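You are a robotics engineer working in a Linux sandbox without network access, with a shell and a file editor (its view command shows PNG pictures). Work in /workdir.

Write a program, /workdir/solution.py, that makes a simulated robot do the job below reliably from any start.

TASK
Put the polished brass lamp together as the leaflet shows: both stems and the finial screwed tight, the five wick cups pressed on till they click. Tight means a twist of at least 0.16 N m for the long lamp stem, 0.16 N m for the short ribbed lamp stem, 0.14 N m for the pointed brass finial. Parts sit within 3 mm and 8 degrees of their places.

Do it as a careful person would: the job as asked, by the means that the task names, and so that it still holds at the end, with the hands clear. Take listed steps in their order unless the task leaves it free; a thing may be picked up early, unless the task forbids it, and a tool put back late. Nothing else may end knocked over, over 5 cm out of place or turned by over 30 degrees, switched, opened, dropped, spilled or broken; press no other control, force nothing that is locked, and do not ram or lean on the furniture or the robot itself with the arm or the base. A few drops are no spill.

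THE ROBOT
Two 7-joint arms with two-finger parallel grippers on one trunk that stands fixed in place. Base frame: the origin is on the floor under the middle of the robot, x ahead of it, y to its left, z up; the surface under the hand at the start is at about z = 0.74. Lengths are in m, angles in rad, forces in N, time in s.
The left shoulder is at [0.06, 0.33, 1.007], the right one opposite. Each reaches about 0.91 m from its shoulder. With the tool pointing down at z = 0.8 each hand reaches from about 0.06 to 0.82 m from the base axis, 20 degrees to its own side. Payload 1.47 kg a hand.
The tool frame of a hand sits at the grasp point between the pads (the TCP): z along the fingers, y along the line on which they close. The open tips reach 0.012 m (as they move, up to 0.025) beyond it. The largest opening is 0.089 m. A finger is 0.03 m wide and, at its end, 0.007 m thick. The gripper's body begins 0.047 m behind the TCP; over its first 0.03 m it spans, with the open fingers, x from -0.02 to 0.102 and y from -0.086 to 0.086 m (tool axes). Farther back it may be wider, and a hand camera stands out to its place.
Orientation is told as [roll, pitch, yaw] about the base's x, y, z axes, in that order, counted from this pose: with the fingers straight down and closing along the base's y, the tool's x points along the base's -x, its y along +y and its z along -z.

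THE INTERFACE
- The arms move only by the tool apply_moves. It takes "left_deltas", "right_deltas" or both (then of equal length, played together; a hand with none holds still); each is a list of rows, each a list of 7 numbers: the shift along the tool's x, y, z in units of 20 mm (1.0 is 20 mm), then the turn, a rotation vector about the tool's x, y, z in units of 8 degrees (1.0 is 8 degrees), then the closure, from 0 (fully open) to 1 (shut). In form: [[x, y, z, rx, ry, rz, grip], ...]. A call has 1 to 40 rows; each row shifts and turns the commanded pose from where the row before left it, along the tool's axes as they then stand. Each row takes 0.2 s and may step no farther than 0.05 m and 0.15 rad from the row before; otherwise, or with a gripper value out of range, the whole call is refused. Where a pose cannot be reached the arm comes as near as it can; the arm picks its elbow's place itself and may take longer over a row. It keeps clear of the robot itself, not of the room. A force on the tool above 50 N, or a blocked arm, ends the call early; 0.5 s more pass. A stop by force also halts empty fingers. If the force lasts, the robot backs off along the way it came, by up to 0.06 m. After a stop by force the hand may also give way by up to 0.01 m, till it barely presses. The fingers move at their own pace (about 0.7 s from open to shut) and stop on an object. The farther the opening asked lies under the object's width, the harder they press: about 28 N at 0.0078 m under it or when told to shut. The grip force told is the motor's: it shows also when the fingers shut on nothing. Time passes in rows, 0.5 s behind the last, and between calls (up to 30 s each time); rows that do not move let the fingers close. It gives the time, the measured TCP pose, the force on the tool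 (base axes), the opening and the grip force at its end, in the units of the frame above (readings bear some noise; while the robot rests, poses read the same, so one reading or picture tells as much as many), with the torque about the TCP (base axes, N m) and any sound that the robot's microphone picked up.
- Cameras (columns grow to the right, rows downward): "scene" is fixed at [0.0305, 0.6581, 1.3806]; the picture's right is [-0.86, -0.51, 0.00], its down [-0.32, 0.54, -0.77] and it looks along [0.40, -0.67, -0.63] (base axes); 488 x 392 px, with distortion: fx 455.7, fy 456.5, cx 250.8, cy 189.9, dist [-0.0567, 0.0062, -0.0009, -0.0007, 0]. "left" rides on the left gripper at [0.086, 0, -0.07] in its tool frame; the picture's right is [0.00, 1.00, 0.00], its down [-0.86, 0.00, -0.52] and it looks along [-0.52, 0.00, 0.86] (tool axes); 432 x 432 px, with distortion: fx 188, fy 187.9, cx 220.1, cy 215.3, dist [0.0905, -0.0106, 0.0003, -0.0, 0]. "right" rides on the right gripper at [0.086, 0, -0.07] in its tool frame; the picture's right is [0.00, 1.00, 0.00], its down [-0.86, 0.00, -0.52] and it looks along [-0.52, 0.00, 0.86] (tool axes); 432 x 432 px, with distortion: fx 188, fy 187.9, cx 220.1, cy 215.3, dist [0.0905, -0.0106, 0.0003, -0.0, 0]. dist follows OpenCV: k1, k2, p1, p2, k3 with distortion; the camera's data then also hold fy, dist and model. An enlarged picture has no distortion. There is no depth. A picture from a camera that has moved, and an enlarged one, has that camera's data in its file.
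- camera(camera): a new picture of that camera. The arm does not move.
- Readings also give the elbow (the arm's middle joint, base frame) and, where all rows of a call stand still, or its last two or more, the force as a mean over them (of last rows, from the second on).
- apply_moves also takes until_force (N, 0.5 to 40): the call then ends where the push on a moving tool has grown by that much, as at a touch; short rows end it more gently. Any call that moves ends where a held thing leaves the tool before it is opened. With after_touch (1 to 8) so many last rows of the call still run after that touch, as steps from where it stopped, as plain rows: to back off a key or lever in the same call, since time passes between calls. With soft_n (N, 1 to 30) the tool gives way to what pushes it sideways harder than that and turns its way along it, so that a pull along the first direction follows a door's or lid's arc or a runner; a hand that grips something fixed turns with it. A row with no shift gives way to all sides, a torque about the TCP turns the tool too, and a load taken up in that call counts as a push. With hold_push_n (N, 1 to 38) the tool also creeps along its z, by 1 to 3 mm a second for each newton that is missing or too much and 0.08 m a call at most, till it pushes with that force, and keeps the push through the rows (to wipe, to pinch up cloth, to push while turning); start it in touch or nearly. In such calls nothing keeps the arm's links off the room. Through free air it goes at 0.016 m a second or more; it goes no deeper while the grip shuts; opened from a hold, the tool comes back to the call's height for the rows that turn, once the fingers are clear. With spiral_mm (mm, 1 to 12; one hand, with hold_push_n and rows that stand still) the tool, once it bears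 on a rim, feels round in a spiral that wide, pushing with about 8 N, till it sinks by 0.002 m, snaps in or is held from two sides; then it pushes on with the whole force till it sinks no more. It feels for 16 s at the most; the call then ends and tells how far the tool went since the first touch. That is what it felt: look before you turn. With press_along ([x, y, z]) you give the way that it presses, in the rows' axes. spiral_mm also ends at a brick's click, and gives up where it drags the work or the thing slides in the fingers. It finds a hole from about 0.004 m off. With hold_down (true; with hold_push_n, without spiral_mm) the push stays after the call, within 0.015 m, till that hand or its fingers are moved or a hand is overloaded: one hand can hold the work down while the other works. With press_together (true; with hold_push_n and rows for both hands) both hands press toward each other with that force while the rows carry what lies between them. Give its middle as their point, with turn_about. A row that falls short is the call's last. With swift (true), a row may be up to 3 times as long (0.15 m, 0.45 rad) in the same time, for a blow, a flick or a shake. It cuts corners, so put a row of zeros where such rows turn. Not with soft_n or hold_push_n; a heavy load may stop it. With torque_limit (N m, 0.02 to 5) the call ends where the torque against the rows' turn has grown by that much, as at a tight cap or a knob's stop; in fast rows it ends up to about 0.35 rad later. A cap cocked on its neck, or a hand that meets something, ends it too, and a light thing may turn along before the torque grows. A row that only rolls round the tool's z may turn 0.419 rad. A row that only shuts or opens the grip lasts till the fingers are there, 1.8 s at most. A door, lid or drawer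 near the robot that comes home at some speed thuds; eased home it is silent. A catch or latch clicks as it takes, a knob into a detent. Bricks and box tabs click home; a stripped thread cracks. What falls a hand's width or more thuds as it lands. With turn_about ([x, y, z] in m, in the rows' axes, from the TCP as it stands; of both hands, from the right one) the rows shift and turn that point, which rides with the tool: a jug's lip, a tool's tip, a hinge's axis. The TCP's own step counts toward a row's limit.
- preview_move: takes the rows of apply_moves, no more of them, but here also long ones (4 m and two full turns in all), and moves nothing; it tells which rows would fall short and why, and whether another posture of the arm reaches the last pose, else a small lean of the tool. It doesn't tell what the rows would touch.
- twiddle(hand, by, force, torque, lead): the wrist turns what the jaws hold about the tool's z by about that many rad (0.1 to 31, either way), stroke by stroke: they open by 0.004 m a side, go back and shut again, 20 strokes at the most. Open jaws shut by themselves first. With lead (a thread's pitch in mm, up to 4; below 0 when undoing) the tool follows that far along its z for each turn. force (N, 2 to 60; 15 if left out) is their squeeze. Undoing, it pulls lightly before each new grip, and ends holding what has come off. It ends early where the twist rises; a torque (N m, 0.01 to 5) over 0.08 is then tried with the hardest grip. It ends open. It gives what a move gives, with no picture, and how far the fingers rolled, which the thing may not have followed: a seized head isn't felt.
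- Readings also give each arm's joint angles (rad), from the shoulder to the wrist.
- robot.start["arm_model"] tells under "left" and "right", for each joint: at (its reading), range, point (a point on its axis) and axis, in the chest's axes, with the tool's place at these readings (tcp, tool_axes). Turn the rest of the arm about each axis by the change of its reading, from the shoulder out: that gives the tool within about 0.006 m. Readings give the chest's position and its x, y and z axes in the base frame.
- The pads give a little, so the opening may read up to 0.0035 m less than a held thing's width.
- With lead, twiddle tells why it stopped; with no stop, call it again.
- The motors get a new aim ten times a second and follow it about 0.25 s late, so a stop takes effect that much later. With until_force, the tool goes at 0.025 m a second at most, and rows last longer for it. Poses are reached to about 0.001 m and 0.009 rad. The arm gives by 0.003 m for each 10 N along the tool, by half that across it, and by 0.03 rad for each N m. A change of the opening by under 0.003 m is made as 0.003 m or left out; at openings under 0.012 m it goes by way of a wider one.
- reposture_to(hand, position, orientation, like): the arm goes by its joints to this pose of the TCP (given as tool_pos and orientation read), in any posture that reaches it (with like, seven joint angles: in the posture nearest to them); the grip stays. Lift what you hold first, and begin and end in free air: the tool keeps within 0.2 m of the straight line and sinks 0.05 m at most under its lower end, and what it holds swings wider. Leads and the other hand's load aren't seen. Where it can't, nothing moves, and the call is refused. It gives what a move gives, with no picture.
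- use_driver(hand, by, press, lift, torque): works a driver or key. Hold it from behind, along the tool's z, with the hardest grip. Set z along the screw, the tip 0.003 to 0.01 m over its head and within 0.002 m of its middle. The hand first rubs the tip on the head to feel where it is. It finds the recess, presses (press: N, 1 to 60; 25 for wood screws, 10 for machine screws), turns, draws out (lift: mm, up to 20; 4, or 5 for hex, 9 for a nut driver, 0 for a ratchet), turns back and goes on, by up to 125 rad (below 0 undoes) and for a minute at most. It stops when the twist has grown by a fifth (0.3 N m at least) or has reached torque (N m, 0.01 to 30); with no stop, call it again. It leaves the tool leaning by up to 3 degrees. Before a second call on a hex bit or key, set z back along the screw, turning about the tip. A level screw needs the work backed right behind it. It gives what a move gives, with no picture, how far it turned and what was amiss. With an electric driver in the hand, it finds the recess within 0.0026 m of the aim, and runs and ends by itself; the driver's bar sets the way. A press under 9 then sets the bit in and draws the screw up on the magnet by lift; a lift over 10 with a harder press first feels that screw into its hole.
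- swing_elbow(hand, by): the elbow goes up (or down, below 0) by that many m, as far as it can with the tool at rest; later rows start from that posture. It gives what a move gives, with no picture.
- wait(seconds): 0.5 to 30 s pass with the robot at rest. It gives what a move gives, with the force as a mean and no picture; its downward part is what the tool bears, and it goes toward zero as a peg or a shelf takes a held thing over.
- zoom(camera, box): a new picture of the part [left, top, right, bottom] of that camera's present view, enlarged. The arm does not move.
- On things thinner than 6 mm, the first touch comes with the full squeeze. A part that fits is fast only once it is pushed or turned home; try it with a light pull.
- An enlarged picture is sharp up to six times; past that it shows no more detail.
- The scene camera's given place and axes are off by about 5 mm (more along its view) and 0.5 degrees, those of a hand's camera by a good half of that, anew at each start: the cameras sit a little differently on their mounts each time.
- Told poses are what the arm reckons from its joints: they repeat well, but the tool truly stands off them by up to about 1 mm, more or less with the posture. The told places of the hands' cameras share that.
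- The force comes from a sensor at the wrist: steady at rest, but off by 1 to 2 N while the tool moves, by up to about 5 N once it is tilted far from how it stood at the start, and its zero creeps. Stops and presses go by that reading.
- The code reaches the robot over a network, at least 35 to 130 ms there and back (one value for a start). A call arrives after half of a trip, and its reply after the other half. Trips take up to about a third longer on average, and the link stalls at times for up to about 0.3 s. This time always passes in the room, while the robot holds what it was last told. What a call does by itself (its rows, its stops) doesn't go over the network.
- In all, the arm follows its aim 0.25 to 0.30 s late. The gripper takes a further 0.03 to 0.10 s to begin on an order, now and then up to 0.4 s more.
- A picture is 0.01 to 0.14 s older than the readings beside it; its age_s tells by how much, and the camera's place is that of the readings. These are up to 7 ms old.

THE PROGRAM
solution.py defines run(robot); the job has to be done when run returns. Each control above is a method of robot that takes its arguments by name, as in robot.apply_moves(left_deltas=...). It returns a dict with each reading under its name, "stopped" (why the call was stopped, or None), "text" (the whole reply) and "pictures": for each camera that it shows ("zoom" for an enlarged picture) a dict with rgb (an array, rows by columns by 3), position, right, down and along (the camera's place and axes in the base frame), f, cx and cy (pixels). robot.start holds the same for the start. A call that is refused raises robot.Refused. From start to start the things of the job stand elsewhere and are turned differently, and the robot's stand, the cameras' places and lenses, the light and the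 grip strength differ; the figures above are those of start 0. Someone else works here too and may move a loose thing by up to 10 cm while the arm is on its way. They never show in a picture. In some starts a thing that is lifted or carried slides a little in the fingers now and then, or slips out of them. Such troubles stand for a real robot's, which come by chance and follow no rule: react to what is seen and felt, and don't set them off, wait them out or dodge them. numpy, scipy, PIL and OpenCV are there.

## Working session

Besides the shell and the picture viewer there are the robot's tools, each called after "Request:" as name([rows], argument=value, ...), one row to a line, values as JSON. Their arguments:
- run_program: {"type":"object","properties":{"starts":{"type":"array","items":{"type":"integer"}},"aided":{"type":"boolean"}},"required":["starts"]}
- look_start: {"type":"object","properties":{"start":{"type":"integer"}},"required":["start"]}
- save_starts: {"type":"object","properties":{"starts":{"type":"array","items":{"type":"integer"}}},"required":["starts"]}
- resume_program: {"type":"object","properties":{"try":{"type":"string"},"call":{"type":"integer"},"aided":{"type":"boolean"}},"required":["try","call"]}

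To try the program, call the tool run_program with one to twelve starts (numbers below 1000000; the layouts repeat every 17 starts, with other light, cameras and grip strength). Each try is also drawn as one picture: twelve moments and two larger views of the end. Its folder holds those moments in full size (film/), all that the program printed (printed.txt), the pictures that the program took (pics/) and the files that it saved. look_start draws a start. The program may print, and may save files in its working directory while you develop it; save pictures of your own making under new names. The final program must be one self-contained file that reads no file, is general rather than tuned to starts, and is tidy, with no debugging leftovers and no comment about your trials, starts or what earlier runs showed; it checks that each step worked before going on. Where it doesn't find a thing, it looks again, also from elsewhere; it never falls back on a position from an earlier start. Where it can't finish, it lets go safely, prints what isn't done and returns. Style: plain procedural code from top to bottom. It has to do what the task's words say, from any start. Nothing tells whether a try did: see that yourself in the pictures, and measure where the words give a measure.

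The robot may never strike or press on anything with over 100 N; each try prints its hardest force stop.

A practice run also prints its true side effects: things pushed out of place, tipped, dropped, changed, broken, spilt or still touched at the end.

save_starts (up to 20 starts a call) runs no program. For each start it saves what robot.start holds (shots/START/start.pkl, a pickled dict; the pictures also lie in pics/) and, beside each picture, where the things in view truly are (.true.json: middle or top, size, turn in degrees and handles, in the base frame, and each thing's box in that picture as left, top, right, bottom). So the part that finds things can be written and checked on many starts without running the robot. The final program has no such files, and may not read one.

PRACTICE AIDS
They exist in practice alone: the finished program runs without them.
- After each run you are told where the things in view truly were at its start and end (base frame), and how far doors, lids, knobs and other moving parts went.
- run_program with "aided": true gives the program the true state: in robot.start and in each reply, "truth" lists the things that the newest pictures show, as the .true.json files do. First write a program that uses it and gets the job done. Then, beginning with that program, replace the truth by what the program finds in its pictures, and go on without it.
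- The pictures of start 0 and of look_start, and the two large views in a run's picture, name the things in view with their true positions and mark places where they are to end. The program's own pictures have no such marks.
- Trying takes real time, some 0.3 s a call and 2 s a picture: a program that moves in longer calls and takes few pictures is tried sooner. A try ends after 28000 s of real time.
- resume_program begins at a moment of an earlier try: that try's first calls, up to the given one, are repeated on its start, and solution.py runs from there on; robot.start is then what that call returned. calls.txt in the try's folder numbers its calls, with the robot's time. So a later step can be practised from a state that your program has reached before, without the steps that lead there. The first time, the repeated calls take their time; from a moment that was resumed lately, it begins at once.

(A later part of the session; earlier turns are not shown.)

```bash
cd /workdir; cut -c1-220 runs/013_start18/dev.txt | head -150
```

```text
10/6 reposture right 0 [-0.585 -0.541 0.017 2.25 0.009 1.44 -0.571]
46/59 reposture left 0 [-0.581 -0.545 0.017 2.25 0.003 1.44 -0.565]
74/108 calib 47 0.174 [-1.1 0.4 0.1 -1.4 2.4 -0.2 -1.1 1.5 4.3 1.2 3.3 -4.1 -0.3]
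130/140 reposture right 0 [-0.581 -0.543 0.012 2.25 0.01 1.44 -0.572]
150/168 calib 122 0.262 [-1.4 -0.1 0.3 -2.4 2.8 0.5 -0.7 1.5 4.2 1 2.4 -4.2 -0.2]
150/168 calib 121 0.258 [-1.4 -0 0.3 -2.2 2.8 0.4 -0.7 1.4 4.2 0.9 2.5 -4.3 -0.2]
150/168 stock ((dish, [0.543 0.235 0.762], 0, True, 0.971), (bead, [0.289 0.157 0.762], 0, True, 0.972), (bead, [0.236 0.106 0.762], 0, True, 0.948), (long, [0.391 0.164 0.769], 89, False, 0.886), (ring, [0.339 0.358 0.7
150/168 PICK left long [0.391 0.164 0.769] t 1.55 s 1.29 1 d 0.012 0.003
161/174 close [-0.1 0.2 -0.1] ax 0.005 m 0.882 0.201 abs 0.061 ERR[-0.6 -0.2 0.1] t89/89
171/184 gripped 29.6  [-0.4 0 -0.4] [-0.4 -0.4 -0.1]
173/187 load [0.6 0 -0.4] ax [0.001 0] m 0.947 0.108 ERR[0.6 -0.2 -0.2] t89/89 was ERR[0.2 0.3 -0.2] t89/89
173/187 load [0.6 0 -0.4] ax [0.001 0] m 0.936 0.11 ERR[0.6 -0.3 -0.2] t89/89 was ERR[0.2 0.3 -0.2] t89/89
173/188 SET DOWN [0.384 0.236 0.752] (-1.97, [0.008 1.3 -0])
181/192 load [-2.1 0.3 -0.2] ax [0.002 -0] m 0.989 0.136 ERR[0.1 -0.8 -1.3] t1/0 was ERR[-0.1 -0.3 0.6] t0/0
181/192 load [-2.2 0.2 -0.1] ax [0.002 0.001] m 0.989 0.14 ERR[0.1 -0.6 -1.5] t1/0 was ERR[-0.1 -0.3 0.6] t0/0
184/195 down True [0 -0.2 -0.8]
195/202 reposture left 0 [-0.579 -0.548 0.016 2.25 0.005 1.44 -0.571]
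195/202 PICK right cup [0.323 -0.047 0.765] t 0
206/208 close [0.6 -0.1 -0] ax 0 m 0.869 0.11 abs 0.031 ERR[0.5 -0.2 -0.1] t0/0
211/214 gripped 35.2  [-0 -0.1 -0.3] [-0.8 -0.1 0.3]
214/217 load [0.5 -0.1 0.1] ax [0.002 0.001] m 1 0.054 ERR[-0.5 -0.2 0.3] t0/0 was ERR[0.1 -0.1 0.4] t0/0
214/217 load [0.6 -0.1 0.1] ax [-0.007 -0.003] m 1 0.046 ERR[-0.4 -0.2 0.3] t1/0 was ERR[0.1 -0.1 0.4] t0/0
214/218 SET DOWN [0.36 -0.124 0.752] (0, [-0.001 0 0])
217/222 load [0.3 0.2 -0.3] ax [-0.002 0.001] m 0.974 0.057 ERR[-0.2 -0.3 0.1] t0/0 was ERR[0.1 -0.5 -0.2] t0/0
217/222 load [0.5 0.2 -0.5] ax [0 0.002] m 0.974 0.056 ERR[-0.4 -0.3 0.3] t0/0 was ERR[0.1 -0.5 -0.2] t0/0
220/224 down True [0.1 -0 0.1]
223/227 PICK right bowl [0.485 -0.091 0.762] t 0.003
227/233 close [-0.4 -0.8 0.1] ax 0.001 m 0.959 0.243 abs 0.001 ERR[-0.6 -0 -0.5] t0/0
233/239 gripped 23.6  [0.3 -0.1 0.3] [-0.5 -0.1 0.2]
235/242 load [-0.4 -0.1 0.8] ax [-0.007 -0.006] m 0.979 0.138 ERR[0.4 -0.1 -1.2] t0/0 was ERR[-0.1 0.1 -0.4] t1/0
235/242 load [-0.4 -0.1 0.8] ax [-0.008 -0.007] m 0.989 0.132 ERR[0.4 -0.1 -1.2] t0/0 was ERR[-0.1 0.1 -0.4] t1/0
235/243 SET DOWN [0.48 -0.148 0.752] (-0, [-0 -0.006 0])
239/247 load [-0.4 0.5 -0.3] ax [0.006 0.001] m 1 0.132 ERR[0.3 -0.3 -1.3] t0/0 was ERR[-0 -0.9 -1.6] t0/0
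239/247 load [-0.3 0.5 -0.3] ax [0.006 0.001] m 0.989 0.132 ERR[0.2 -0.3 -1.3] t0/0 was ERR[-0 -0.9 -1.6] t0/0
241/249 down True [0.3 0.6 -0.7]
244/252 PICK right finial [0.262 -0.089 0.765] t 1.57 s 0.967 1 d 0.009 0.006
251/257 close [-0.9 -3 -0.8] ax 0.007 m 0.836 0.069 abs 0.082 ERR[-1.3 -3.4 -1] t90/90
259/266 gripped 26.4  [-0.3 -0.3 -0.3] [-1.2 0.1 -0.3]
261/269 load [-0.8 3 1.6] ax [-0.033 -0.13] m 0.724 0.032 ERR[-2.4 -4.3 -0.9] t88/90 was ERR[-1.2 -2.9 -1.3] t90/90
261/269 load [1.6 3 -1.4] ax [0.097 -0.14] m 0.824 0.021 ERR[-1.8 -1.5 -7.2] t103/90 was ERR[-1.2 -2.9 -1.3] t90/90
261/270 SET DOWN [0.264 -0.076 0.752] (2.69, [0.146 0.917 -0])
268/274 load [-1.9 -0.9 -1] ax [0.017 0.027] m 0.871 0.04 ERR[0.2 1.9 -5.8] t2/8 was ERR[1.3 1.2 -5] t0/8
268/274 load [-1.6 -1.1 -1.3] ax [0.02 0.041] m 0.758 0.038 ERR[0.2 1.6 -5.4] t3/8 was ERR[1.3 1.2 -5] t0/8
271/276 down True [-0.4 -0.1 -2.1]
281/283 reposture right 0 [-0.583 -0.543 0.017 2.25 0.007 1.44 -0.576]
281/283 PICK right cup [0.216 0.165 0.756] t 1.19 s 0.589 1 d 0.012 0
283/285 preview ((right hand would fall short, row 7, 8, 9 (row 7: the arm would meet the other arm; short by 0.022 m and 0.105 rad; no clear posture reaches the last pose from here; it does with the tool turned by [0.15
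283/285 RETRY the cup can't be reached that way
283/285 PICK right cup [0.216 0.165 0.756] t 1.19 s 0.929 1 d 0.012 -0.004
285/287 preview ((right hand would fall short, row 9 (row 9: the arm would meet the other arm; short by 0.095 m and 0.0 rad; no clear posture reaches the last pose from here; it does with the tool turned by [0.0, 0.262, 
285/287 RETRY the cup can't be reached that way
285/287 PICK right cup [0.216 0.165 0.756] t 1.19 s 1.19 -1 d 0.012 0.006
293/293 close [1.1 0.1 0.3] ax 0.02 m 0.956 0.098 abs 0.007 ERR[1.7 -0.6 1.6] t69/69
305/306 gripped 35.6  [0.5 -0.7 0.6] [-0.7 -0.2 0]
307/309 load [-0.4 0.3 0.9] ax [0.005 -0.01] m 0.979 0.069 ERR[1.3 -0.3 1.1] t69/69 was ERR[1.6 -0.1 1.8] t70/69
307/309 load [-1.2 0.3 1.6] ax [-0.003 -0.011] m 0.979 0.069 ERR[0.5 -0.3 0.1] t70/69 was ERR[1.6 -0.1 1.8] t70/69
307/310 SET DOWN [0.6 0.116 0.74] (-3.13, [0.006 0.009 -0])
313/314 load [-1.3 -0.2 1] ax [0.017 -0.004] m 0.917 0.066 ERR[0.5 -0.5 0.3] t66/66 was ERR[1.7 -0.7 0.9] t68/66
313/314 load [-1.3 -0.1 1.1] ax [0.021 -0.002] m 0.917 0.066 ERR[0.6 -0.6 0.4] t65/66 was ERR[1.7 -0.7 0.9] t68/66
316/317 down True [0.1 0.3 0.4]
328/325 reposture right 0 [-0.585 -0.545 0.017 2.25 0.007 1.44 -0.565]
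328/325 PICK left cup [0.6 0.116 0.755] t 1.19 s 0.841 1 d 0.012 0
338/331 close [-0.6 -0.6 -0.5] ax 0.063 m 0.988 0.122 abs 0.032 ERR[-0.5 -0.3 -0.5] t70/69
349/343 gripped 35.6  [-0.2 -0.6 0.3] [1.3 1 1.2]
352/346 load [-1.6 0.5 -0] ax [-0.004 -0.052] m 1 0.054 ERR[0.6 0.3 0.1] t70/68 was ERR[-0.9 0.4 -0.6] t70/68
352/346 load [0.5 0.6 1.7] ax [-0.087 -0.057] m 1 0.052 ERR[-0.1 0.4 -0.9] t63/68 was ERR[-0.9 0.4 -0.6] t70/68
352/347 SET DOWN [0.624 0.116 0.74] (1.55, [0.064 0.834 -0])
357/351 load [0.6 -0.3 0] ax [0.003 0.038] m 1 0.051 ERR[0.1 0.6 -0.6] t2/3 was ERR[0.3 1.1 -1.1] t0/3
357/351 load [0.6 -0 0.1] ax [0.002 0.025] m 1 0.052 ERR[-0 0.6 -0.6] t2/3 was ERR[0.3 1.1 -1.1] t0/3
360/353 down True [-0.1 0 -0.7]
369/359 PICK right short [0.243 -0.195 0.766] t 1.55 s 0.95 1 d 0.01 0.006
375/365 close [0.9 -0.9 0.2] ax 0.008 m 0.84 0.119 abs 0.036 ERR[0.3 -0.9 0.2] t89/89
384/374 gripped 27.2  [0.6 -0.3 0.5] [-2.1 -0.5 0.4]
387/377 load [3.2 0.3 3.7] ax [-0.031 -0] m 0.767 0.034 ERR[1 -1.2 -2.4] t87/90 was ERR[0.9 -0.7 0.5] t90/90
387/377 load [-3.3 0.3 9.2] ax [-0.009 0] m 0.893 0.038 ERR[-4.3 5.3 -4.6] t89/90 was ERR[0.9 -0.7 0.5] t90/90
387/378 SET DOWN [0.288 -0.148 0.752] (-1.18, [-0.001 0.9 0])
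397/383 load [-3.8 -1.4 -1] ax [0.022 0.026] m 0.7 0.021 ERR[-0.8 0.9 -0.7] t3/4 was ERR[-1 2.8 1.7] t0/4
397/383 load [-7.3 -0.2 3.8] ax [0.026 0.005] m 0.955 0.032 ERR[-1 2.8 -6.4] t3/4 was ERR[-1 2.8 1.7] t0/4
399/385 down True [0.2 0.5 -6]
409/391 PICK left dish [0.543 0.235 0.762] t 0.003
416/397 close [0.5 0.3 0.1] ax 0.002 m 0.957 0.2 abs 0.006 ERR[-0.8 0.9 -0] t0/0
426/408 gripped 0  [-1.9 0.9 0.7] [-0.5 -0.5 5.5]
429/410 RETRY the fingers missed the dish
438/429 stock ((dish, [0.474 0.277 0.762], 0, True, 0.989)) missing ()
451/434 reposture left 0 [-0.585 -0.545 0.016 2.25 0.009 1.44 -0.572]
451/434 PICK left dish [0.474 0.277 0.762] t 0
457/440 close [-0.7 1.7 0.3] ax 0.002 m 0.91 0.226 abs 0.01 ERR[-0.6 0.7 0.3] t0/0
465/448 gripped 23.6  [-0.2 -0.1 -0.1] [0 0.4 -0.1]
472/455 load [-0.6 0.6 -0.3] ax [0 0] m 1 0.084 ERR[-0.6 -0.2 1] t0/0 was ERR[-0.1 0.4 0.7] t0/0
472/455 load [-0.5 0.8 -1.3] ax [0.006 -0.012] m 0.983 0.087 ERR[-0.5 -0.3 2] t1/0 was ERR[-0.1 0.4 0.7] t0/0
472/456 lamp [0 0] yaw 0.031 m 0.786 0.116 abs 0.016 ERR[-0.1 -0 -0] t0/0
480/462 lowered 0.1 of 48 [0.2 -0.2] [-0.2 0.8 -0.2]
480/462 PUT dish True
488/468 PICK left bead [0.289 0.157 0.762] t 0
495/474 close [-0.6 0.3 -0] ax 0 m 1 0.1 abs 0.035 ERR[-0.5 -0 -0.1] t0/0
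502/481 gripped 31.6  [0.1 0.1 -0.2] [-0.2 0.1 0]
509/488 load [0.5 -0.1 0] ax [-0.001 0] m 0.913 0.032 ERR[0 -0.1 -0.8] t0/0 was ERR[-0.5 -0.2 -0.8] t0/0
509/488 load [0.2 -0.1 0.3] ax [-0.008 0.001] m 1 0.032 ERR[-0.4 -0.1 -1.1] t0/0 was ERR[-0.5 -0.2 -0.8] t0/0
509/489 lamp [-0.3 0.4] yaw -0.007 m 1 0.182 abs 0.003 ERR[-0.3 0.5 0.2] t0/0
513/491 lowered -0.5 of 28 [0.8 0.1] [-0.2 0.7 0.4]
513/491 PUT bead True
521/497 PICK left long [0.384 0.236 0.813] t 0
528/503 close [-0.7 0.5 0] ax 0.001 m 0.835 0.114 abs 0.06 ERR[-0.5 0.2 -0.3] t0/0
538/513 gripped 28  [0.3 -0.2 0.1] [-0.3 0.6 0.1]
546/521 load [-1.5 0 0.8] ax [0.019 -0.003] m 0.613 0.028 ERR[0.3 -0 -1.2] t1/0 was ERR[0.2 0.3 -0.4] t0/0
546/521 load [-2 -0.1 3.3] ax [-0 -0.001] m 0.688 0.033 ERR[1.1 -1.5 -3.7] t0/0 was ERR[0.2 0.3 -0.4] t0/0
546/522 lamp [0.5 -0.5] yaw 0.003 m 0.988 0.242 abs 0.007 ERR[0 -0.1 -0] t0/0
549/524 lowered 3 of 8 [0.8 -1.7] [0.8 -1.8 -2.5]
557/526 first stroke 4.38 False 1.9 [1.9 -0.6 -3] [-0.22 -0.09 -0.04]
559/528 pull 1.8 [0.7 -2.4 -4.7] free -2.9
575/539 stroke 0 False 1.43 [-3.5 2.5 1.6] [0.08 -0.04 0.03] zero -0.01 0.028
589/547 stroke 1 False 2.15 [-0.7 -2.8 0.2] [0.08 0.08 0.03] zero -0.01 0.028
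603/553 stroke 2 False 2.65 [-0.7 3.6 0.3] [-0.08 -0.08 0] zero -0.01 0.027
614/560 stroke 3 True 2.85 [2.3 -1.5 0.1] [-0.17 -0.1 -0.05] zero 0 0.028
615/561 twist -0.04 2.85 [0.9 -2 0.2]
618/563 twist 0.02 2.88 [-1.5 1.8 0.9]
620/565 twist 0.03 2.91 [1.4 3 0.1]
623/567 twist 0.03 2.94 [-0.1 4.5 1.1]
626/569 twist 0.02 2.98 [3.7 0.5 0.2]
628/571 twist 0.02 3.01 [3.4 0.7 0.1]
631/573 twist 0 3.04 [3.3 -0.5 0.1]
634/575 twist 0 3.07 [1.5 -1 -2.5]
637/577 twist -0.02 3.1 [0.6 -0.4 -3.1]
639/579 twist -0.01 3.13 [1.3 -0.7 -3.2]
642/581 twist -0.03 3.17 [-2 -1.4 -3.1]
645/583 twist -0.01 3.2 [1 -1.1 -3.3]
647/585 twist -0.02 3.23 [-2.3 -0.8 -2.9]
650/587 twist 0.01 3.26 [0.8 -1.2 -3.3]
653/589 twist -0.03 3.29 [-2.5 -0.5 -3.3]
655/591 twist 0.01 3.33 [0.7 -1.4 -3.4]
658/593 twist -0.03 3.36 [-2.3 0.7 -2.8]
671/604 twist 0 3.39 [-4.4 0.4 1.6]
674/606 twist 0.01 3.42 [-3.9 2.4 1.8]
677/608 twist 0.03 3.45 [-1.8 2.7 0.9]
679/610 twist 0.02 3.48 [-3.7 3.5 1.8]
682/612 twist 0.01 3.52 [-3.6 3.7 1.6]
685/614 twist 0.03 3.55 [-1.4 3.2 0.7]
687/616 twist 0.03 3.58 [-1.6 3.2 0.6]
690/618 twist 0.02 3.61 [-2.5 5 1.7]
692/620 twist 0.02 3.64 [-0.7 5.2 0.8]
695/622 twist 0.02 3.67 [-0.5 4.7 0.6]
698/624 twist 0.01 3.71 [2.2 3.3 0.4]
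700/626 twist 0.02 3.74 [2.9 2.6 0.4]
703/628 twist 0.02 3.77 [2.4 2.2 0.3]
706/630 twist 0 3.8 [2.3 0.3 -1.8]
709/632 twist 0 3.83 [0.7 -0.2 -3]
712/634 twist -0.01 3.86 [1.2 0.1 -2.8]
714/636 twist -0.03 3.89 [1.2 -0.3 -3.2]
717/638 twist 0 3.93 [1.9 -0.7 -3]
719/640 twist -0.01 3.96 [0.6 0.1 -3.1]
```

```bash
cd /workdir; cut -c1-200 runs/013_start18/dev.txt | sed -n '151,400p' | grep -v ' load \[' | awk '!/ twist / || $3>0.05'
```

```text
751/663 twist 0.11 4.25 [-3.1 0.4 0.9]
754/665 twist 0.13 4.28 [-1.4 2.7 0.2]
756/667 twist 0.24 4.3 [-0.2 0 0.4]
756/667 PUT long True
760/670 PICK left ring [0.339 0.358 0.764] t 0.002
767/677 close [-0.6 -0.7 -0.1] ax 0.001 m 0.758 0.352 abs 0.144 ERR[4.4 -1.5 -0.4] t0/0
767/677 RETRY the ring is not where it was
776/696 stock ((ring, [0.338 0.358 0.764], 0, True, 0.834)) missing ()
776/696 PICK left ring [0.338 0.358 0.764] t 0
781/702 close [0.5 0.2 0] ax 0.003 m 0.919 0.579 abs 0.016 ERR[5 -0.9 -0.3] t0/0
791/713 gripped 26  [-0.8 0.4 0.1] [0.3 0.2 0.6]
792/714 RETRY the ring slipped out of the fingers
801/733 stock ((ring, [0.341 0.358 0.764], 0, True, 0.833)) missing ()
801/733 PICK left ring [0.341 0.358 0.764] t 0.001
807/739 close [-0 -0.4 -0.1] ax 0.001 m 0.725 0.312 abs 0.09 ERR[4.7 -1.6 -0.4] t0/0
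811/744 gripped 26  [0 -0.1 -0] [-0.4 0.1 0.1]
820/753 lamp [1.1 1.2] yaw -0.007 m 0.89 0.17 abs 0.013 ERR[0.3 0.1 0.1] t0/0
828/759 lowered 1.9 of 52 [-0.6 -0.9] [0.6 -0.4 -2]
828/759 PUT ring True
831/762 PICK left bead [0.236 0.106 0.762] t 0
837/768 close [0.1 -0.3 0] ax 0 m 1 0.094 abs 0.026 ERR[-0.1 -0.5 -0.1] t0/0
845/777 gripped 31.6  [-0.3 0.1 -0] [-0.2 0.2 0.2]
853/786 lamp [0.3 0.6] yaw 0.002 m 0.813 0.333 abs 0.047 ERR[0.4 0.5 0.3] t0/0
857/789 lowered 0.7 of 28 [0.7 -0.3] [-0.5 0.3 0.9]
857/789 PUT bead True
866/796 reposture left 0 [-0.583 -0.543 0.014 2.25 0.01 1.44 -0.571]
866/796 PICK right short [0.288 -0.147 0.789] t 0
872/802 close [1.3 -3.3 0] ax 0 m 0.914 0.096 abs 0.015 ERR[-0.5 0.3 -0.3] t0/0
881/811 gripped 27.2  [0.4 -0.2 -0.4] [-0.5 0.2 0.5]
884/813 RETRY the short slipped out of the fingers
893/832 stock ((short, [0.29 -0.151 0.789], 0, True, 0.826)) missing ()
899/835 PICK right short [0.29 -0.151 0.789] t 0
906/841 close [-0 -0.2 0] ax 0.001 m 0.962 0.112 abs 0.015 ERR[0.2 -0.1 -0.2] t0/0
918/854 gripped 27.2  [0.1 -0.4 0.6] [-0.8 0.9 0.4]
929/864 lamp [-0.2 -0.6] yaw 0.002 m 0.974 0.5 abs 0.006 ERR[0.3 0.1 0.3] t0/0
932/866 lowered 6.9 of 8 [-0.1 -0.2] [0 0.7 -1.5]
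940/868 first stroke 4.49 False 5.8 [-0.1 0.5 -2.8] [-0.1 -0.06 -0.03]
942/870 pull 5.8 [-0.3 0.6 -3.2] free -1.6
958/881 stroke 0 False 1.32 [0.1 -1 0.1] [-0.01 -0.03 0.03] zero -0.02 0.028
972/891 stroke 1 False 1.94 [0 0 0.3] [0 -0.03 0.02] zero -0.01 0.028
986/901 stroke 2 False 2.55 [-1.6 -0.1 1.7] [-0.1 -0.05 -0.03] zero 0 0.028
1006/911 stroke 3 False 3.16 [-1.5 0 0.3] [-0.02 -0.33 -0.04] zero -0.01 0.028
1021/917 stroke 4 True 3.66 [-0.2 0.1 0.2] [-0.06 -0.02 -0.12] zero -0.01 0.028
1024/920 twist 0.2 3.69 [-0.2 -0.2 -0.4]
1027/922 twist 0.25 3.7 [-0.1 0.5 -0.4]
1027/922 PUT short True
1033/927 PICK right cup [0.36 -0.124 0.765] t 0
1040/933 close [0 0.2 -0] ax 0 m 0.859 0.092 abs 0.023 ERR[-0.9 0.2 -0.3] t0/0
1045/938 gripped 34.8  [0 -0.1 0.2] [-0.2 0.4 0.2]
1055/947 lamp [0.5 1.8] yaw -0.032 m 0.869 0.178 abs 0.023 ERR[0.9 1.6 -0] t0/0
1061/953 lowered 0.6 of 8 [0.4 0.7] [-1.1 -0.2 1.5]
1061/954 SOUND (snap)
1063/954 press -3.3 [-4.1 -5.6 27.1] {heard:snap} 
1063/954 PUT cup False
1068/961 lamp [6.1 2.8] yaw -0.253 m 0.138 0.028 abs 0.259 ERR[-50 -33.3 -35.1] t0/25
1068/967 lamp [39.2 30.5] yaw -0.747 m 0.083 0.028 abs 0.155 ERR[-17 -5.6 -35] t0/25
1068/967 lamp [-66 10.3] yaw -0.746 m 0.277 0.034 abs 0.53 ERR[-122 -25.8 -35.1] t0/25
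1068/967 lamp [-5.4 -49.3] yaw 0.161 m 0.112 0.022 abs 0.506 ERR[-61.6 -85.4 -35.1] t0/25
1068/967 lamp [48 40.3] yaw -0.885 m 0.138 0.05 abs 0.156 ERR[-7.8 3.8 -34.8] t1/25
1068/967 lamp [72.4 39.6] yaw 0.408 m 0.181 0.076 abs 0.201 ERR[16.3 3.5 -35.1] t0/25
1068/967 lamp [-14.8 -54.2] yaw -0.354 m 0.193 0.04 abs 0.506 ERR[-70.9 -90.3 -35] t0/25
1068/967 lamp [-30.6 33.4] yaw 0.291 m 0.041 0.009 abs 0.473 ERR[-86.7 -2.7 -35.1] t0/25
1068/967 lamp [31.4 -26.3] yaw -0.054 m 0.079 0.021 abs 0.383 ERR[-24.7 -62.5 -35] t0/25
1068/967 lamp [67.3 48.6] yaw -0.513 m 0.203 0.087 abs 0.198 ERR[11.1 12.7 -35.1] t0/25
1068/967 lamp [-71.9 5.5] yaw 0.258 m 0.122 0.014 abs 0.551 ERR[-128 -30.6 -35.1] t0/25
1068/967 lamp [-7.8 -50.4] yaw 0.203 m 0.133 0.026 abs 0.512 ERR[-63.9 -86.5 -35.1] t0/25
1068/967 lamp [4.7 64.1] yaw -0.085 m 0.027 0.012 abs 0.521 ERR[-51.5 28 -35.1] t0/25
1068/967 lamp [72.2 39.4] yaw 0.39 m 0.188 0.078 abs 0.2 ERR[16.2 3.3 -35.1] t0/25
1068/967 lamp [-82.6 -47.5] yaw -0.104 m 0.059 0.006 abs 0.552 ERR[-139 -83.6 -35.1] t0/25
1068/967 lamp [-49 19.9] yaw 1.06 m 0.13 0.026 abs 0.502 ERR[-105 -16.2 -35.1] t0/25
1068/967 lamp [-20 -59.7] yaw -0.436 m 0.186 0.028 abs 0.513 ERR[-76.1 -96 -35] t0/25
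1068/967 lamp [12 38.4] yaw 0.911 m 0.073 0.021 abs 0.307 ERR[-44.1 2.3 -35] t0/25
1068/967 lamp [42.9 -64.5] yaw 0.053 m 0.05 0.02 abs 0.716 ERR[-13.2 -101 -35.1] t0/25
1068/967 lamp [67.4 48.7] yaw -0.519 m 0.199 0.086 abs 0.199 ERR[11.1 12.8 -35.1] t0/25
1068/967 lamp [73.3 -48] yaw 0.013 m 0.051 0.028 abs 0.697 ERR[17.1 -84.1 -35.1] t0/25
1068/967 lamp [72.3 39.8] yaw 0.406 m 0.17 0.072 abs 0.201 ERR[16.3 3.7 -35.1] t0/25
1068/967 lamp [-26 -62.2] yaw -0.279 m 0.233 0.036 abs 0.546 ERR[-82.1 -98.4 -35] t0/25
1068/967 lamp [12.1 38.4] yaw 0.914 m 0.091 0.027 abs 0.306 ERR[-44 2.3 -35.1] t0/25
1068/967 lamp [72.8 -78.6] yaw -0.133 m 0.029 0.022 abs 0.791 ERR[16.6 -115 -35.1] t0/25
1068/967 lamp [67.9 48.3] yaw -0.397 m 0.141 0.063 abs 0.203 ERR[11.8 12.3 -35.1] t0/25
1068/967 lamp [-66 10.3] yaw -0.745 m 0.28 0.034 abs 0.529 ERR[-122 -25.8 -35.1] t0/25
1068/967 lamp [5.6 -127] yaw 0.507 m 0.1 0.04 abs 0.797 ERR[-50.4 -163 -35.1] t0/25
1068/967 lamp [6.4 92.2] yaw -0.594 m 0.019 0.014 abs 0.756 ERR[-49.8 56.1 -35.1] t0/25
1068/967 lamp [99.7 4.6] yaw -0.177 m 0.048 0.032 abs 0.573 ERR[43.7 -31.4 -35.2] t0/25
1068/967 lamp [-72.6 4.9] yaw -0.007 m 0.101 0.014 abs 0.562 ERR[-129 -31.2 -35.1] t0/25
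1068/967 lamp [-166 1.9] yaw 0.039 m 0.053 0.008 abs 0.914 ERR[-222 -34.2 -35.1] t0/25
1068/967 lamp [-24.2 -106] yaw 0.002 m 0.092 0.024 abs 0.832 ERR[-80.4 -142 -35.1] t0/25
1068/967 lamp [39.5 87.8] yaw 0.401 m 0.043 0.028 abs 0.65 ERR[-16.7 51.7 -35.1] t0/25
1068/967 lamp [26.2 -93.1] yaw -0.221 m 0.146 0.063 abs 0.747 ERR[-29.9 -129 -35.2] t0/25
1068/967 lamp [63.8 51] yaw -0.249 m 0.154 0.058 abs 0.217 ERR[7.6 14.9 -35.1] t0/25
1068/967 lamp [95.6 -36.9] yaw 0.14 m 0.045 0.033 abs 0.715 ERR[39.6 -73 -35.1] t0/25
1068/967 lamp [107 32.7] yaw 0.003 m 0.194 0.1 abs 0.493 ERR[51.3 -3.4 -35.1] t0/25
1068/967 lamp [-110 -66.8] yaw -0.205 m 0.027 0.002 abs 0.515 ERR[-166 -103 -35.1] t0/25
1068/967 lamp [-105 70] yaw 0 m 0 0 abs 0.992 ERR[-161 33.9 -35.1] t0/25
1068/967 lamp [-66.2 -116] yaw -0.14 m 0.077 0.01 abs 0.73 ERR[-122 -152 -35.1] t0/25
1068/967 lamp [-78.4 97.9] yaw -0.039 m 0.013 0.009 abs 0.966 ERR[-135 61.8 -35.1] t0/25
1068/967 lamp [60 -108] yaw 0.077 m 0.059 0.045 abs 0.81 ERR[3.8 -144 -35.1] t0/25
1068/967 lamp [69.5 112] yaw 0.038 m 0.013 0.009 abs 0.794 ERR[13.3 75.9 -35.1] t0/25
1068/967 lamp [89.2 -63.3] yaw -0.068 m 0.033 0.026 abs 0.781 ERR[33.1 -99.4 -35.1] t0/25
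1068/967 lamp [109 65.4] yaw -0.019 m 0.034 0.015 abs 0.528 ERR[53.1 29.2 -35.1] t0/25
1068/967 RETRY the lamp is not where it was
1068/969 SET DOWN [0.36 -0.124 0.752] (1.96, [-0.022 -0.3 0])
1082/972 RETRY the arm met something on its way
1082/974 SET DOWN [0.36 -0.124 0.752] (1.96, [-0.022 -0.3 0])
1084/976 RETRY the arm met something on its way
1084/978 SET DOWN [0.36 -0.124 0.752] (1.96, [-0.022 -0.3 0])
1086/980 RETRY the arm met something on its way
1086/982 SET DOWN [0.36 -0.124 0.752] (1.96, [-0.022 -0.3 0])
1089/984 RETRY the arm met something on its way
1089/986 SET DOWN [0.36 -0.124 0.752] (1.96, [-0.022 -0.3 0])
1091/988 RETRY the arm met something on its way
1091/990 SET DOWN [0.36 -0.124 0.752] (1.96, [-0.022 -0.3 0])
1093/992 RETRY the arm met something on its way
1093/994 SET DOWN [0.36 -0.124 0.752] (1.96, [-0.022 -0.3 0])
1095/996 RETRY the arm met something on its way
1109/1003 END real 2727 s cpu 72 s
```

View /workdir/start0/pics/000_scene.png

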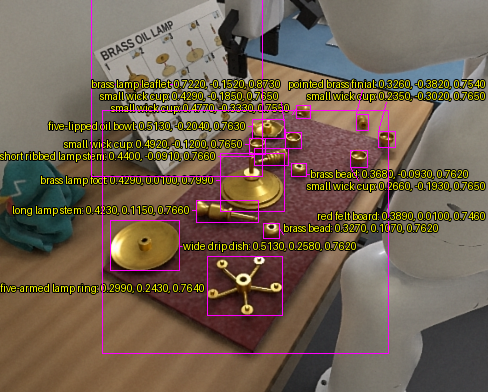

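```bash
cd /workdir; ls runs/013_start19; for r in 19 20; do echo == $r; grep -E ' (twist|stroke|first|pull|lowered|press|SOUND|PUT|spiral)' runs/013_start$r/dev.txt | awk '!/ twist / || $3>0.05' | cut -c1-150; done
```

```text
calls.pkl
calls.txt
dev.txt
film
film.png
pics
printed.txt
snap_0166_search.gz
snap_0267_search.gz
snap_0316_lay_out.gz
snap_0437_mount.gz
snap_0470_mount.gz
snap_0502_mount.gz
snap_0801_mount.gz
snap_0834_mount.gz
snap_0866_mount.gz
snap_0965_mount.gz
solution.py
== 19
432/467 lowered 1 of 48 [0.6 -0.3] [-0.2 -0.7 -2.1]
432/467 PUT dish True
469/499 lowered -0.3 of 28 [-0.4 -0] [-1.1 0 0.8]
469/499 PUT bead True
507/536 lowered 6.4 of 8 [1.3 -1.1] [0.1 -0.7 -2.4]
515/538 first stroke 4.73 False 5.6 [1.1 1.5 -3.1] [0.12 -0.03 -0.02]
517/540 pull 5.6 [-2.2 1.1 -4.5] free -3.2
532/551 stroke 0 False 1.37 [-0.2 -1.4 2.3] [0.08 -0.04 -0.03] zero -0.01 0.028
543/561 stroke 1 True 1.47 [1.6 -1.6 -0.4] [0.09 0.07 0.02] zero -0.01 0.027
786/745 twist 0.06 3.75 [-0.6 -0.7 -0.7]
788/747 twist 0.18 3.78 [-0.5 -1.1 -0.4]
791/749 twist 0.06 3.79 [1.9 0.3 -2.3]
794/751 twist 0.11 3.82 [0.7 -0.2 -3.7]
799/755 twist 0.11 3.88 [0.5 0.3 -3.9]
804/759 twist 0.09 3.94 [0.2 1.8 -3.9]
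816/767 twist 0.16 4.05 [0 -0.2 -0.5]
818/769 twist 0.14 4.07 [-2.2 -0.9 -0.6]
820/771 twist 0.17 4.1 [-1 -1.2 -0.5]
823/773 twist 0.09 4.12 [2.3 -0.7 -0.4]
826/775 twist 0.11 4.15 [0.3 -2.1 -0.7]
828/777 twist 0.18 4.17 [-0.7 -0.1 -0.5]
830/779 twist 0.16 4.19 [0.4 0 -0.3]
833/781 twist 0.16 4.21 [-0.9 -0.5 -0.4]
835/783 twist 0.08 4.23 [1.3 1.3 -0.4]
838/785 twist 0.15 4.26 [-0.3 -1.5 -0.6]
854/798 twist 0.24 4.31 [-0.5 -0.5 -0.6]
854/798 PUT long True
887/831 lowered 2.3 of 52 [0.1 -0.4] [-0.4 -0.5 -2.3]
887/831 PUT ring True
917/863 lowered 1.4 of 28 [0.8 -0.7] [-0.7 -0.3 -0.1]
917/863 PUT bead True
956/900 lowered 6.7 of 8 [0.5 -0.7] [-0.3 1.3 -1.9]
966/902 first stroke 4.59 False 5.8 [-1.1 1.3 -3.4] [-0.21 -0.35 -0.04]
968/904 pull 5.8 [-1.9 0.9 -3.9] free -1.9
983/915 stroke 0 False 1.44 [-1.7 -2.2 -0.3] [-0.17 -0.42 0.02] zero 0 0.028
998/925 stroke 1 False 2.14 [-0.9 0.9 -0.3] [-0.19 -0.28 -0.03] zero 0 0.028
1018/935 stroke 2 False 2.85 [-0.1 1.2 -2.2] [-0.09 -0.12 -0.04] zero -0.01 0.028
1038/945 stroke 3 False 3.55 [-0.6 -1.9 -0.4] [-0.2 -0.07 0.01] zero -0.01 0.027
1053/955 stroke 4 True 3.91 [-1 1 -0.3] [-0.16 -0.06 -0.16] zero -0.02 0.028
1057/958 twist 0.21 3.94 [-0.4 0.7 0]
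1059/960 twist 0.24 3.95 [-0.6 1.2 -0.2]
1061/962 twist 0.26 3.96 [-0.9 0.8 -0.2]
1061/962 PUT short True
1092/993 lowered -0 of 8 [-0.4 0.2] [-1.1 1 1]
1092/994 SOUND (snap)
1094/994 press -9.1 [-3.6 -1.1 18.5] {heard:snap} 
1094/994 PUT cup False
== 20
338/320 lowered 0.8 of 48 [0.4 -0.3] [-0.3 -0.1 -1.7]
338/320 PUT dish True
369/354 lowered -0.1 of 28 [0.7 -0.3] [-0.1 0 0.6]
369/354 PUT bead True
400/387 lowered 7.6 of 8 [0.4 0.2] [0 -0.2 -2.2]
408/389 first stroke 4.75 False 7.5 [0.7 0.9 -0.1] [0.05 -0.07 0.01]
410/391 pull 12.5 [-0.2 0 -2.6] free -2.6
410/391 PUT long False
475/464 lowered 7.5 of 8 [0.3 -0.3] [-0.1 -0.1 -2]
483/466 first stroke 4.76 False 7.5 [-0.6 -0.8 0.1] [-0.1 0.02 0.01]
485/468 pull 12.4 [0 0.2 -2.5] free -2.4
485/468 PUT long False
550/541 lowered 6.3 of 8 [1.1 -0.9] [2.4 -1.8 -2.6]
558/543 first stroke 4.76 False 5.3 [2.5 0.3 -2.5] [-0.17 -0.15 0.04]
560/545 pull 5.5 [-1.4 2.1 -4] free -2.5
576/556 stroke 0 True 1.24 [-0.4 -1.1 0.3] [-0.12 0.04 -0.02] zero 0.01 0.028
851/763 twist 0.08 3.79 [-2.1 1.8 1]
854/765 twist 0.19 3.82 [-0.5 0 0.8]
859/769 twist 0.12 3.86 [-0.3 0.4 -2.2]
862/771 twist 0.1 3.89 [-0.3 0.2 -2.2]
867/775 twist 0.07 3.95 [0.7 1.6 -2.1]
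869/777 twist 0.12 3.98 [0.7 0.7 -2.3]
872/779 twist 0.06 4 [1.2 0.6 -2.2]
875/781 twist 0.09 4.04 [0.7 -0.3 -2.4]
877/783 twist 0.18 4.06 [-0.3 0.1 0.7]
879/785 twist 0.15 4.08 [-0.2 0.2 0.8]
882/787 twist 0.14 4.1 [1.1 1.7 0.8]
884/789 twist 0.13 4.13 [-1.2 -0.6 0.7]
887/791 twist 0.15 4.15 [-1 0 1]
889/793 twist 0.18 4.18 [0.7 1.1 0.9]
892/795 twist 0.12 4.19 [-1.5 -0.7 1]
894/797 twist 0.16 4.22 [0.2 0.3 1]
897/799 twist 0.16 4.24 [-0.3 -0.1 1]
899/801 twist 0.13 4.26 [0.5 0.8 0.9]
902/803 twist 0.15 4.29 [-1 -0.1 1]
904/805 twist 0.15 4.31 [-1 0.1 1]
906/807 twist 0.2 4.33 [-0.1 0.1 0.9]
909/809 twist 0.2 4.35 [-0.9 0.4 0.8]
911/811 twist 0.18 4.36 [-0.2 0.8 0.9]
913/813 twist 0.17 4.38 [-0.5 0.3 1.1]
915/815 twist 0.19 4.4 [-0.5 0.8 0.9]
932/828 twist 0.24 4.44 [-0.4 0 0.8]
934/830 twist 0.3 4.45 [-0.6 0.1 0.8]
934/830 PUT long True
964/860 lowered -0.8 of 52 [-0.2 -0.4] [0.6 -0.8 -0.5]
964/860 PUT ring True
1003/896 lowered 1 of 28 [0.9 -0.3] [-0.2 1.4 1]
1003/896 PUT bead True
1046/936 lowered 7.7 of 8 [0.9 -0.1] [-0.1 1.2 -1.9]
1054/938 first stroke 4.3 False 6.5 [0.1 1.1 -2.7] [-0.13 -0.07 0]
1056/940 pull 6.5 [-1.7 0.2 -2.9] free -1.3
1067/947 stroke 0 False 1.29 [0 1.3 0.6] [-0.19 -0.07 -0.02] zero 0 0.028
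1081/957 stroke 1 False 1.9 [-1.7 3 0.5] [-0.28 0.14 0.03] zero 0 0.028
1094/966 stroke 2 False 2.51 [2.2 -0.4 0.6] [-0.21 -0.13 0.02] zero 0 0.028
1112/976 stroke 3 False 3.12 [0 2.2 -1.9] [-0.18 -0.1 -0.03] zero 0 0.028
1128/984 stroke 4 True 3.64 [-1 1 0.5] [-0.21 -0.09 -0.11] zero 0 0.028
1132/987 twist 0.17 3.67 [-0.3 0.8 0.4]
1134/989 twist 0.19 3.69 [-0.5 0.5 0.6]
1137/991 twist 0.4 3.71 [-0.3 0.6 0.2]
1137/991 PUT short True
1177/1028 lowered 5.1 of 8 [0.1 -0] [-1.8 -0.1 0.9]
1179/1029 press -1.1 [-5.2 -4.2 23.3] {} 
1179/1029 PUT cup False
1190/1042 lowered 0.9 of 8 [0.6 0.1] [-1.1 0.5 2.7]
1190/1043 SOUND (snap)
1191/1043 press -2.7 [-5.7 -3.8 28.1] {heard:snap} 
1191/1043 PUT cup False
```

```bash
cd /workdir/dev; cat tr.py replay.py rv.py pic.py; tail -5 ../runs/013_start19/calls.txt; cat ../runs/013_start19/printed.txt | tail -20
```

```text
import sys
from replay import *
from vt import NAMES
run=sys.argv[1]; kinds=sys.argv[2].split(','); last={}
for i,(n,k,q) in enumerate(calls(run)):
    for t in q.get('truth') or []:
        kind=NAMES.get(t['name'],'board' if 'board' in t['name'] else None)
        if kind in kinds:
            v=np.array([*t['centre'],t['yaw']/1000,t.get('tilt',0)/1000])
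            if v is None: print(t); sys.exit()
            if kind not in last or abs(v-last[kind]).max()>0.0015: print(i,kind,np.round(v*1e3,1)); last[kind]=v
"""Replays a run's logged calls against its own solution.py up to call N; returns the program's globals."""
import pickle,sys,os
import numpy as np,cv2
class Halt(BaseException): pass
def calls(run):
    with open(f'/workdir/runs/{run}/calls.pkl','rb') as f:
        while True:
            try: yield pickle.load(f)
            except EOFError: return
def unpack(q):
    if q.get('pictures'):
        q=dict(q); q['pictures']={k:({**p,'rgb':cv2.imdecode(p['rgb'],1)} if p['rgb'].ndim<3 else p) for k,p in q['pictures'].items()}
    return q
class Replay:
    class Refused(Exception): pass
    def __init__(s,run,upto): s.it=calls(run); s.start=next(s.it)[2]; s.n=0; s.upto=upto
    def __getattr__(s,name):
        def f(**kw):
            if s.n>=s.upto: raise Halt()
            s.n+=1
            try: nm,k,q=next(s.it)
            except StopIteration: raise Halt()
            assert nm==name,(s.n,nm,name)
            return unpack(q)
        return f
def replay(run,upto):
    src=open(f'/workdir/runs/{run}/solution.py').read().split('# ---- development shim')[0]
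    g={'note':lambda *a:None}; exec(compile(src,'sol','exec'),g)
    try: g['run'](Replay(run,upto))
    except Halt: pass
    except g['Retry'] as e: print('Retry',e)
    return g
def snapshot(state):
    from types import SimpleNamespace as R
    d={k:v for k,v in vars(state).items() if k not in('robot','shapes','ground','wide_ground')}
    strip=lambda t: t and R(**{**vars(t),'sightings':[],'shape':None if t.shape is state.shapes[t.kind] else t.shape})
    d['loose']=[strip(t) for t in state.loose]; d['mounted']=[strip(t) for t in state.mounted]; d['lamp']=strip(state.lamp)
    d['held']={h:strip(t) for h,t in state.held.items()}
    d['reading']={k:v for k,v in state.reading.items() if k!='pictures'}
    d['floor']=state.floor.astype(np.float32); d['bank']=state.bank.astype(np.float32)
    return d
def restore(g,d):
    import copy
    state=g['state']; vars(state).update(copy.deepcopy(d)); state.shapes=g['SHAPES']
    for t in state.loose+state.mounted+[state.lamp]+list(state.held.values()):
        if t and t.shape is None: t.shape=g['SHAPES'][t.kind]
    g['set_ground'](state.floor.astype(float),state.bank.astype(float))
if __name__=='__main__':
    for n in sys.argv[2:]:
        g=replay(sys.argv[1],int(n)); pickle.dump(snapshot(g['state']),open(f'/tmp/snap_{n}.pkl','wb'))
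from replay import *
from mock import load,read
from vt import NAMES,overlay
import glob
np.set_printoptions(precision=3,suppress=True,linewidth=200)
def boot(run,tag=None):
    g=load(); f=sorted(glob.glob(f'/workdir/runs/{run}/snap_*'))
    f=[x for x in f if tag is None or int(x.split('snap_')[1][:4])<=tag][-1 if tag else 0]; restore(g,read(f)); return g
def views_from(g,run,a,b):
    V=[];tiles=[];width={};T=None
    for i,(n,k,q) in enumerate(calls(run)):
        if i>b: break
        for h in('left','right'):
            if h+'_grip_width' in q: width[h]=q[h+'_grip_width']
        if q.get('truth'): T=q['truth']
        if i<a or n!='zoom': continue
        p=unpack(q)['pictures']['zoom']; box=k['box']
        if abs(box[2]-box[0]-144)<1e-6 and box[0]%144==0 and box[1]%144==0:
            tiles.append(p)
            if len(tiles)<6: continue
            p=g['stitch'](tiles,560.); tiles=[]
        v=g['make_view'](k['camera'],p,width[k['camera']]); v.rgb=p['rgb']; v.call=i; V.append(v)
    return V,T
def crop(g,v,point,half,things=(),size=260):
    u,d=g['project'](v,np.array(point)); r=int(half*v.f/d); im=overlay(g,v,things,v.rgb)
    lab=np.dstack([(v.label==2)*255,(v.label==1)*255,(v.label==1)*255]).astype(np.uint8)
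    out=[cv2.resize(cv2.getRectSubPix(x,(2*r,2*r),(float(u[0]),float(u[1]))),(size,size)) for x in(im,lab)]
    cv2.putText(out[0],str(v.call),(3,15),0,0.5,(255,255,255),1); return np.vstack(out)
import sys
from replay import *
run=sys.argv[1]; want=[int(a) for a in sys.argv[2:]]; ims=[]
for i,(n,k,q) in enumerate(calls(run)):
    if i in want and q.get('pictures'):
        for p in unpack(q)['pictures'].values():
            im=cv2.resize(np.ascontiguousarray(p['rgb'][...,::-1]),(330,330),interpolation=cv2.INTER_AREA); cv2.putText(im,str(i),(3,15),0,0.5,(255,255,255),1); ims.append(im)
    if i>=max(want): break
nc=min(4,len(ims)); ims+=[np.zeros_like(ims[0])]*(-len(ims)%nc)
cv2.imwrite('/tmp/m.png',np.vstack([np.hstack(ims[i:i+nc]) for i in range(0,len(ims),nc)]))
1040 1133.1 s apply_moves
1041 1135.3 s reposture_to
1042 1135.5 s preview_move
1043 1136.3 s apply_moves
1044 1140.5 s apply_moves
Trying again: not all parts were found: cup
Trying again: not all parts were found: cup
Trying again: the lamp is not where it was
Trying again: the arm met something on its way
Trying again: the arm met something on its way
Trying again: the arm met something on its way
Trying again: the arm met something on its way
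Trying again: the arm met something on its way
Trying again: the arm met something on its way
Trying again: the arm met something on its way
Not finished: the arm met something on its way
```

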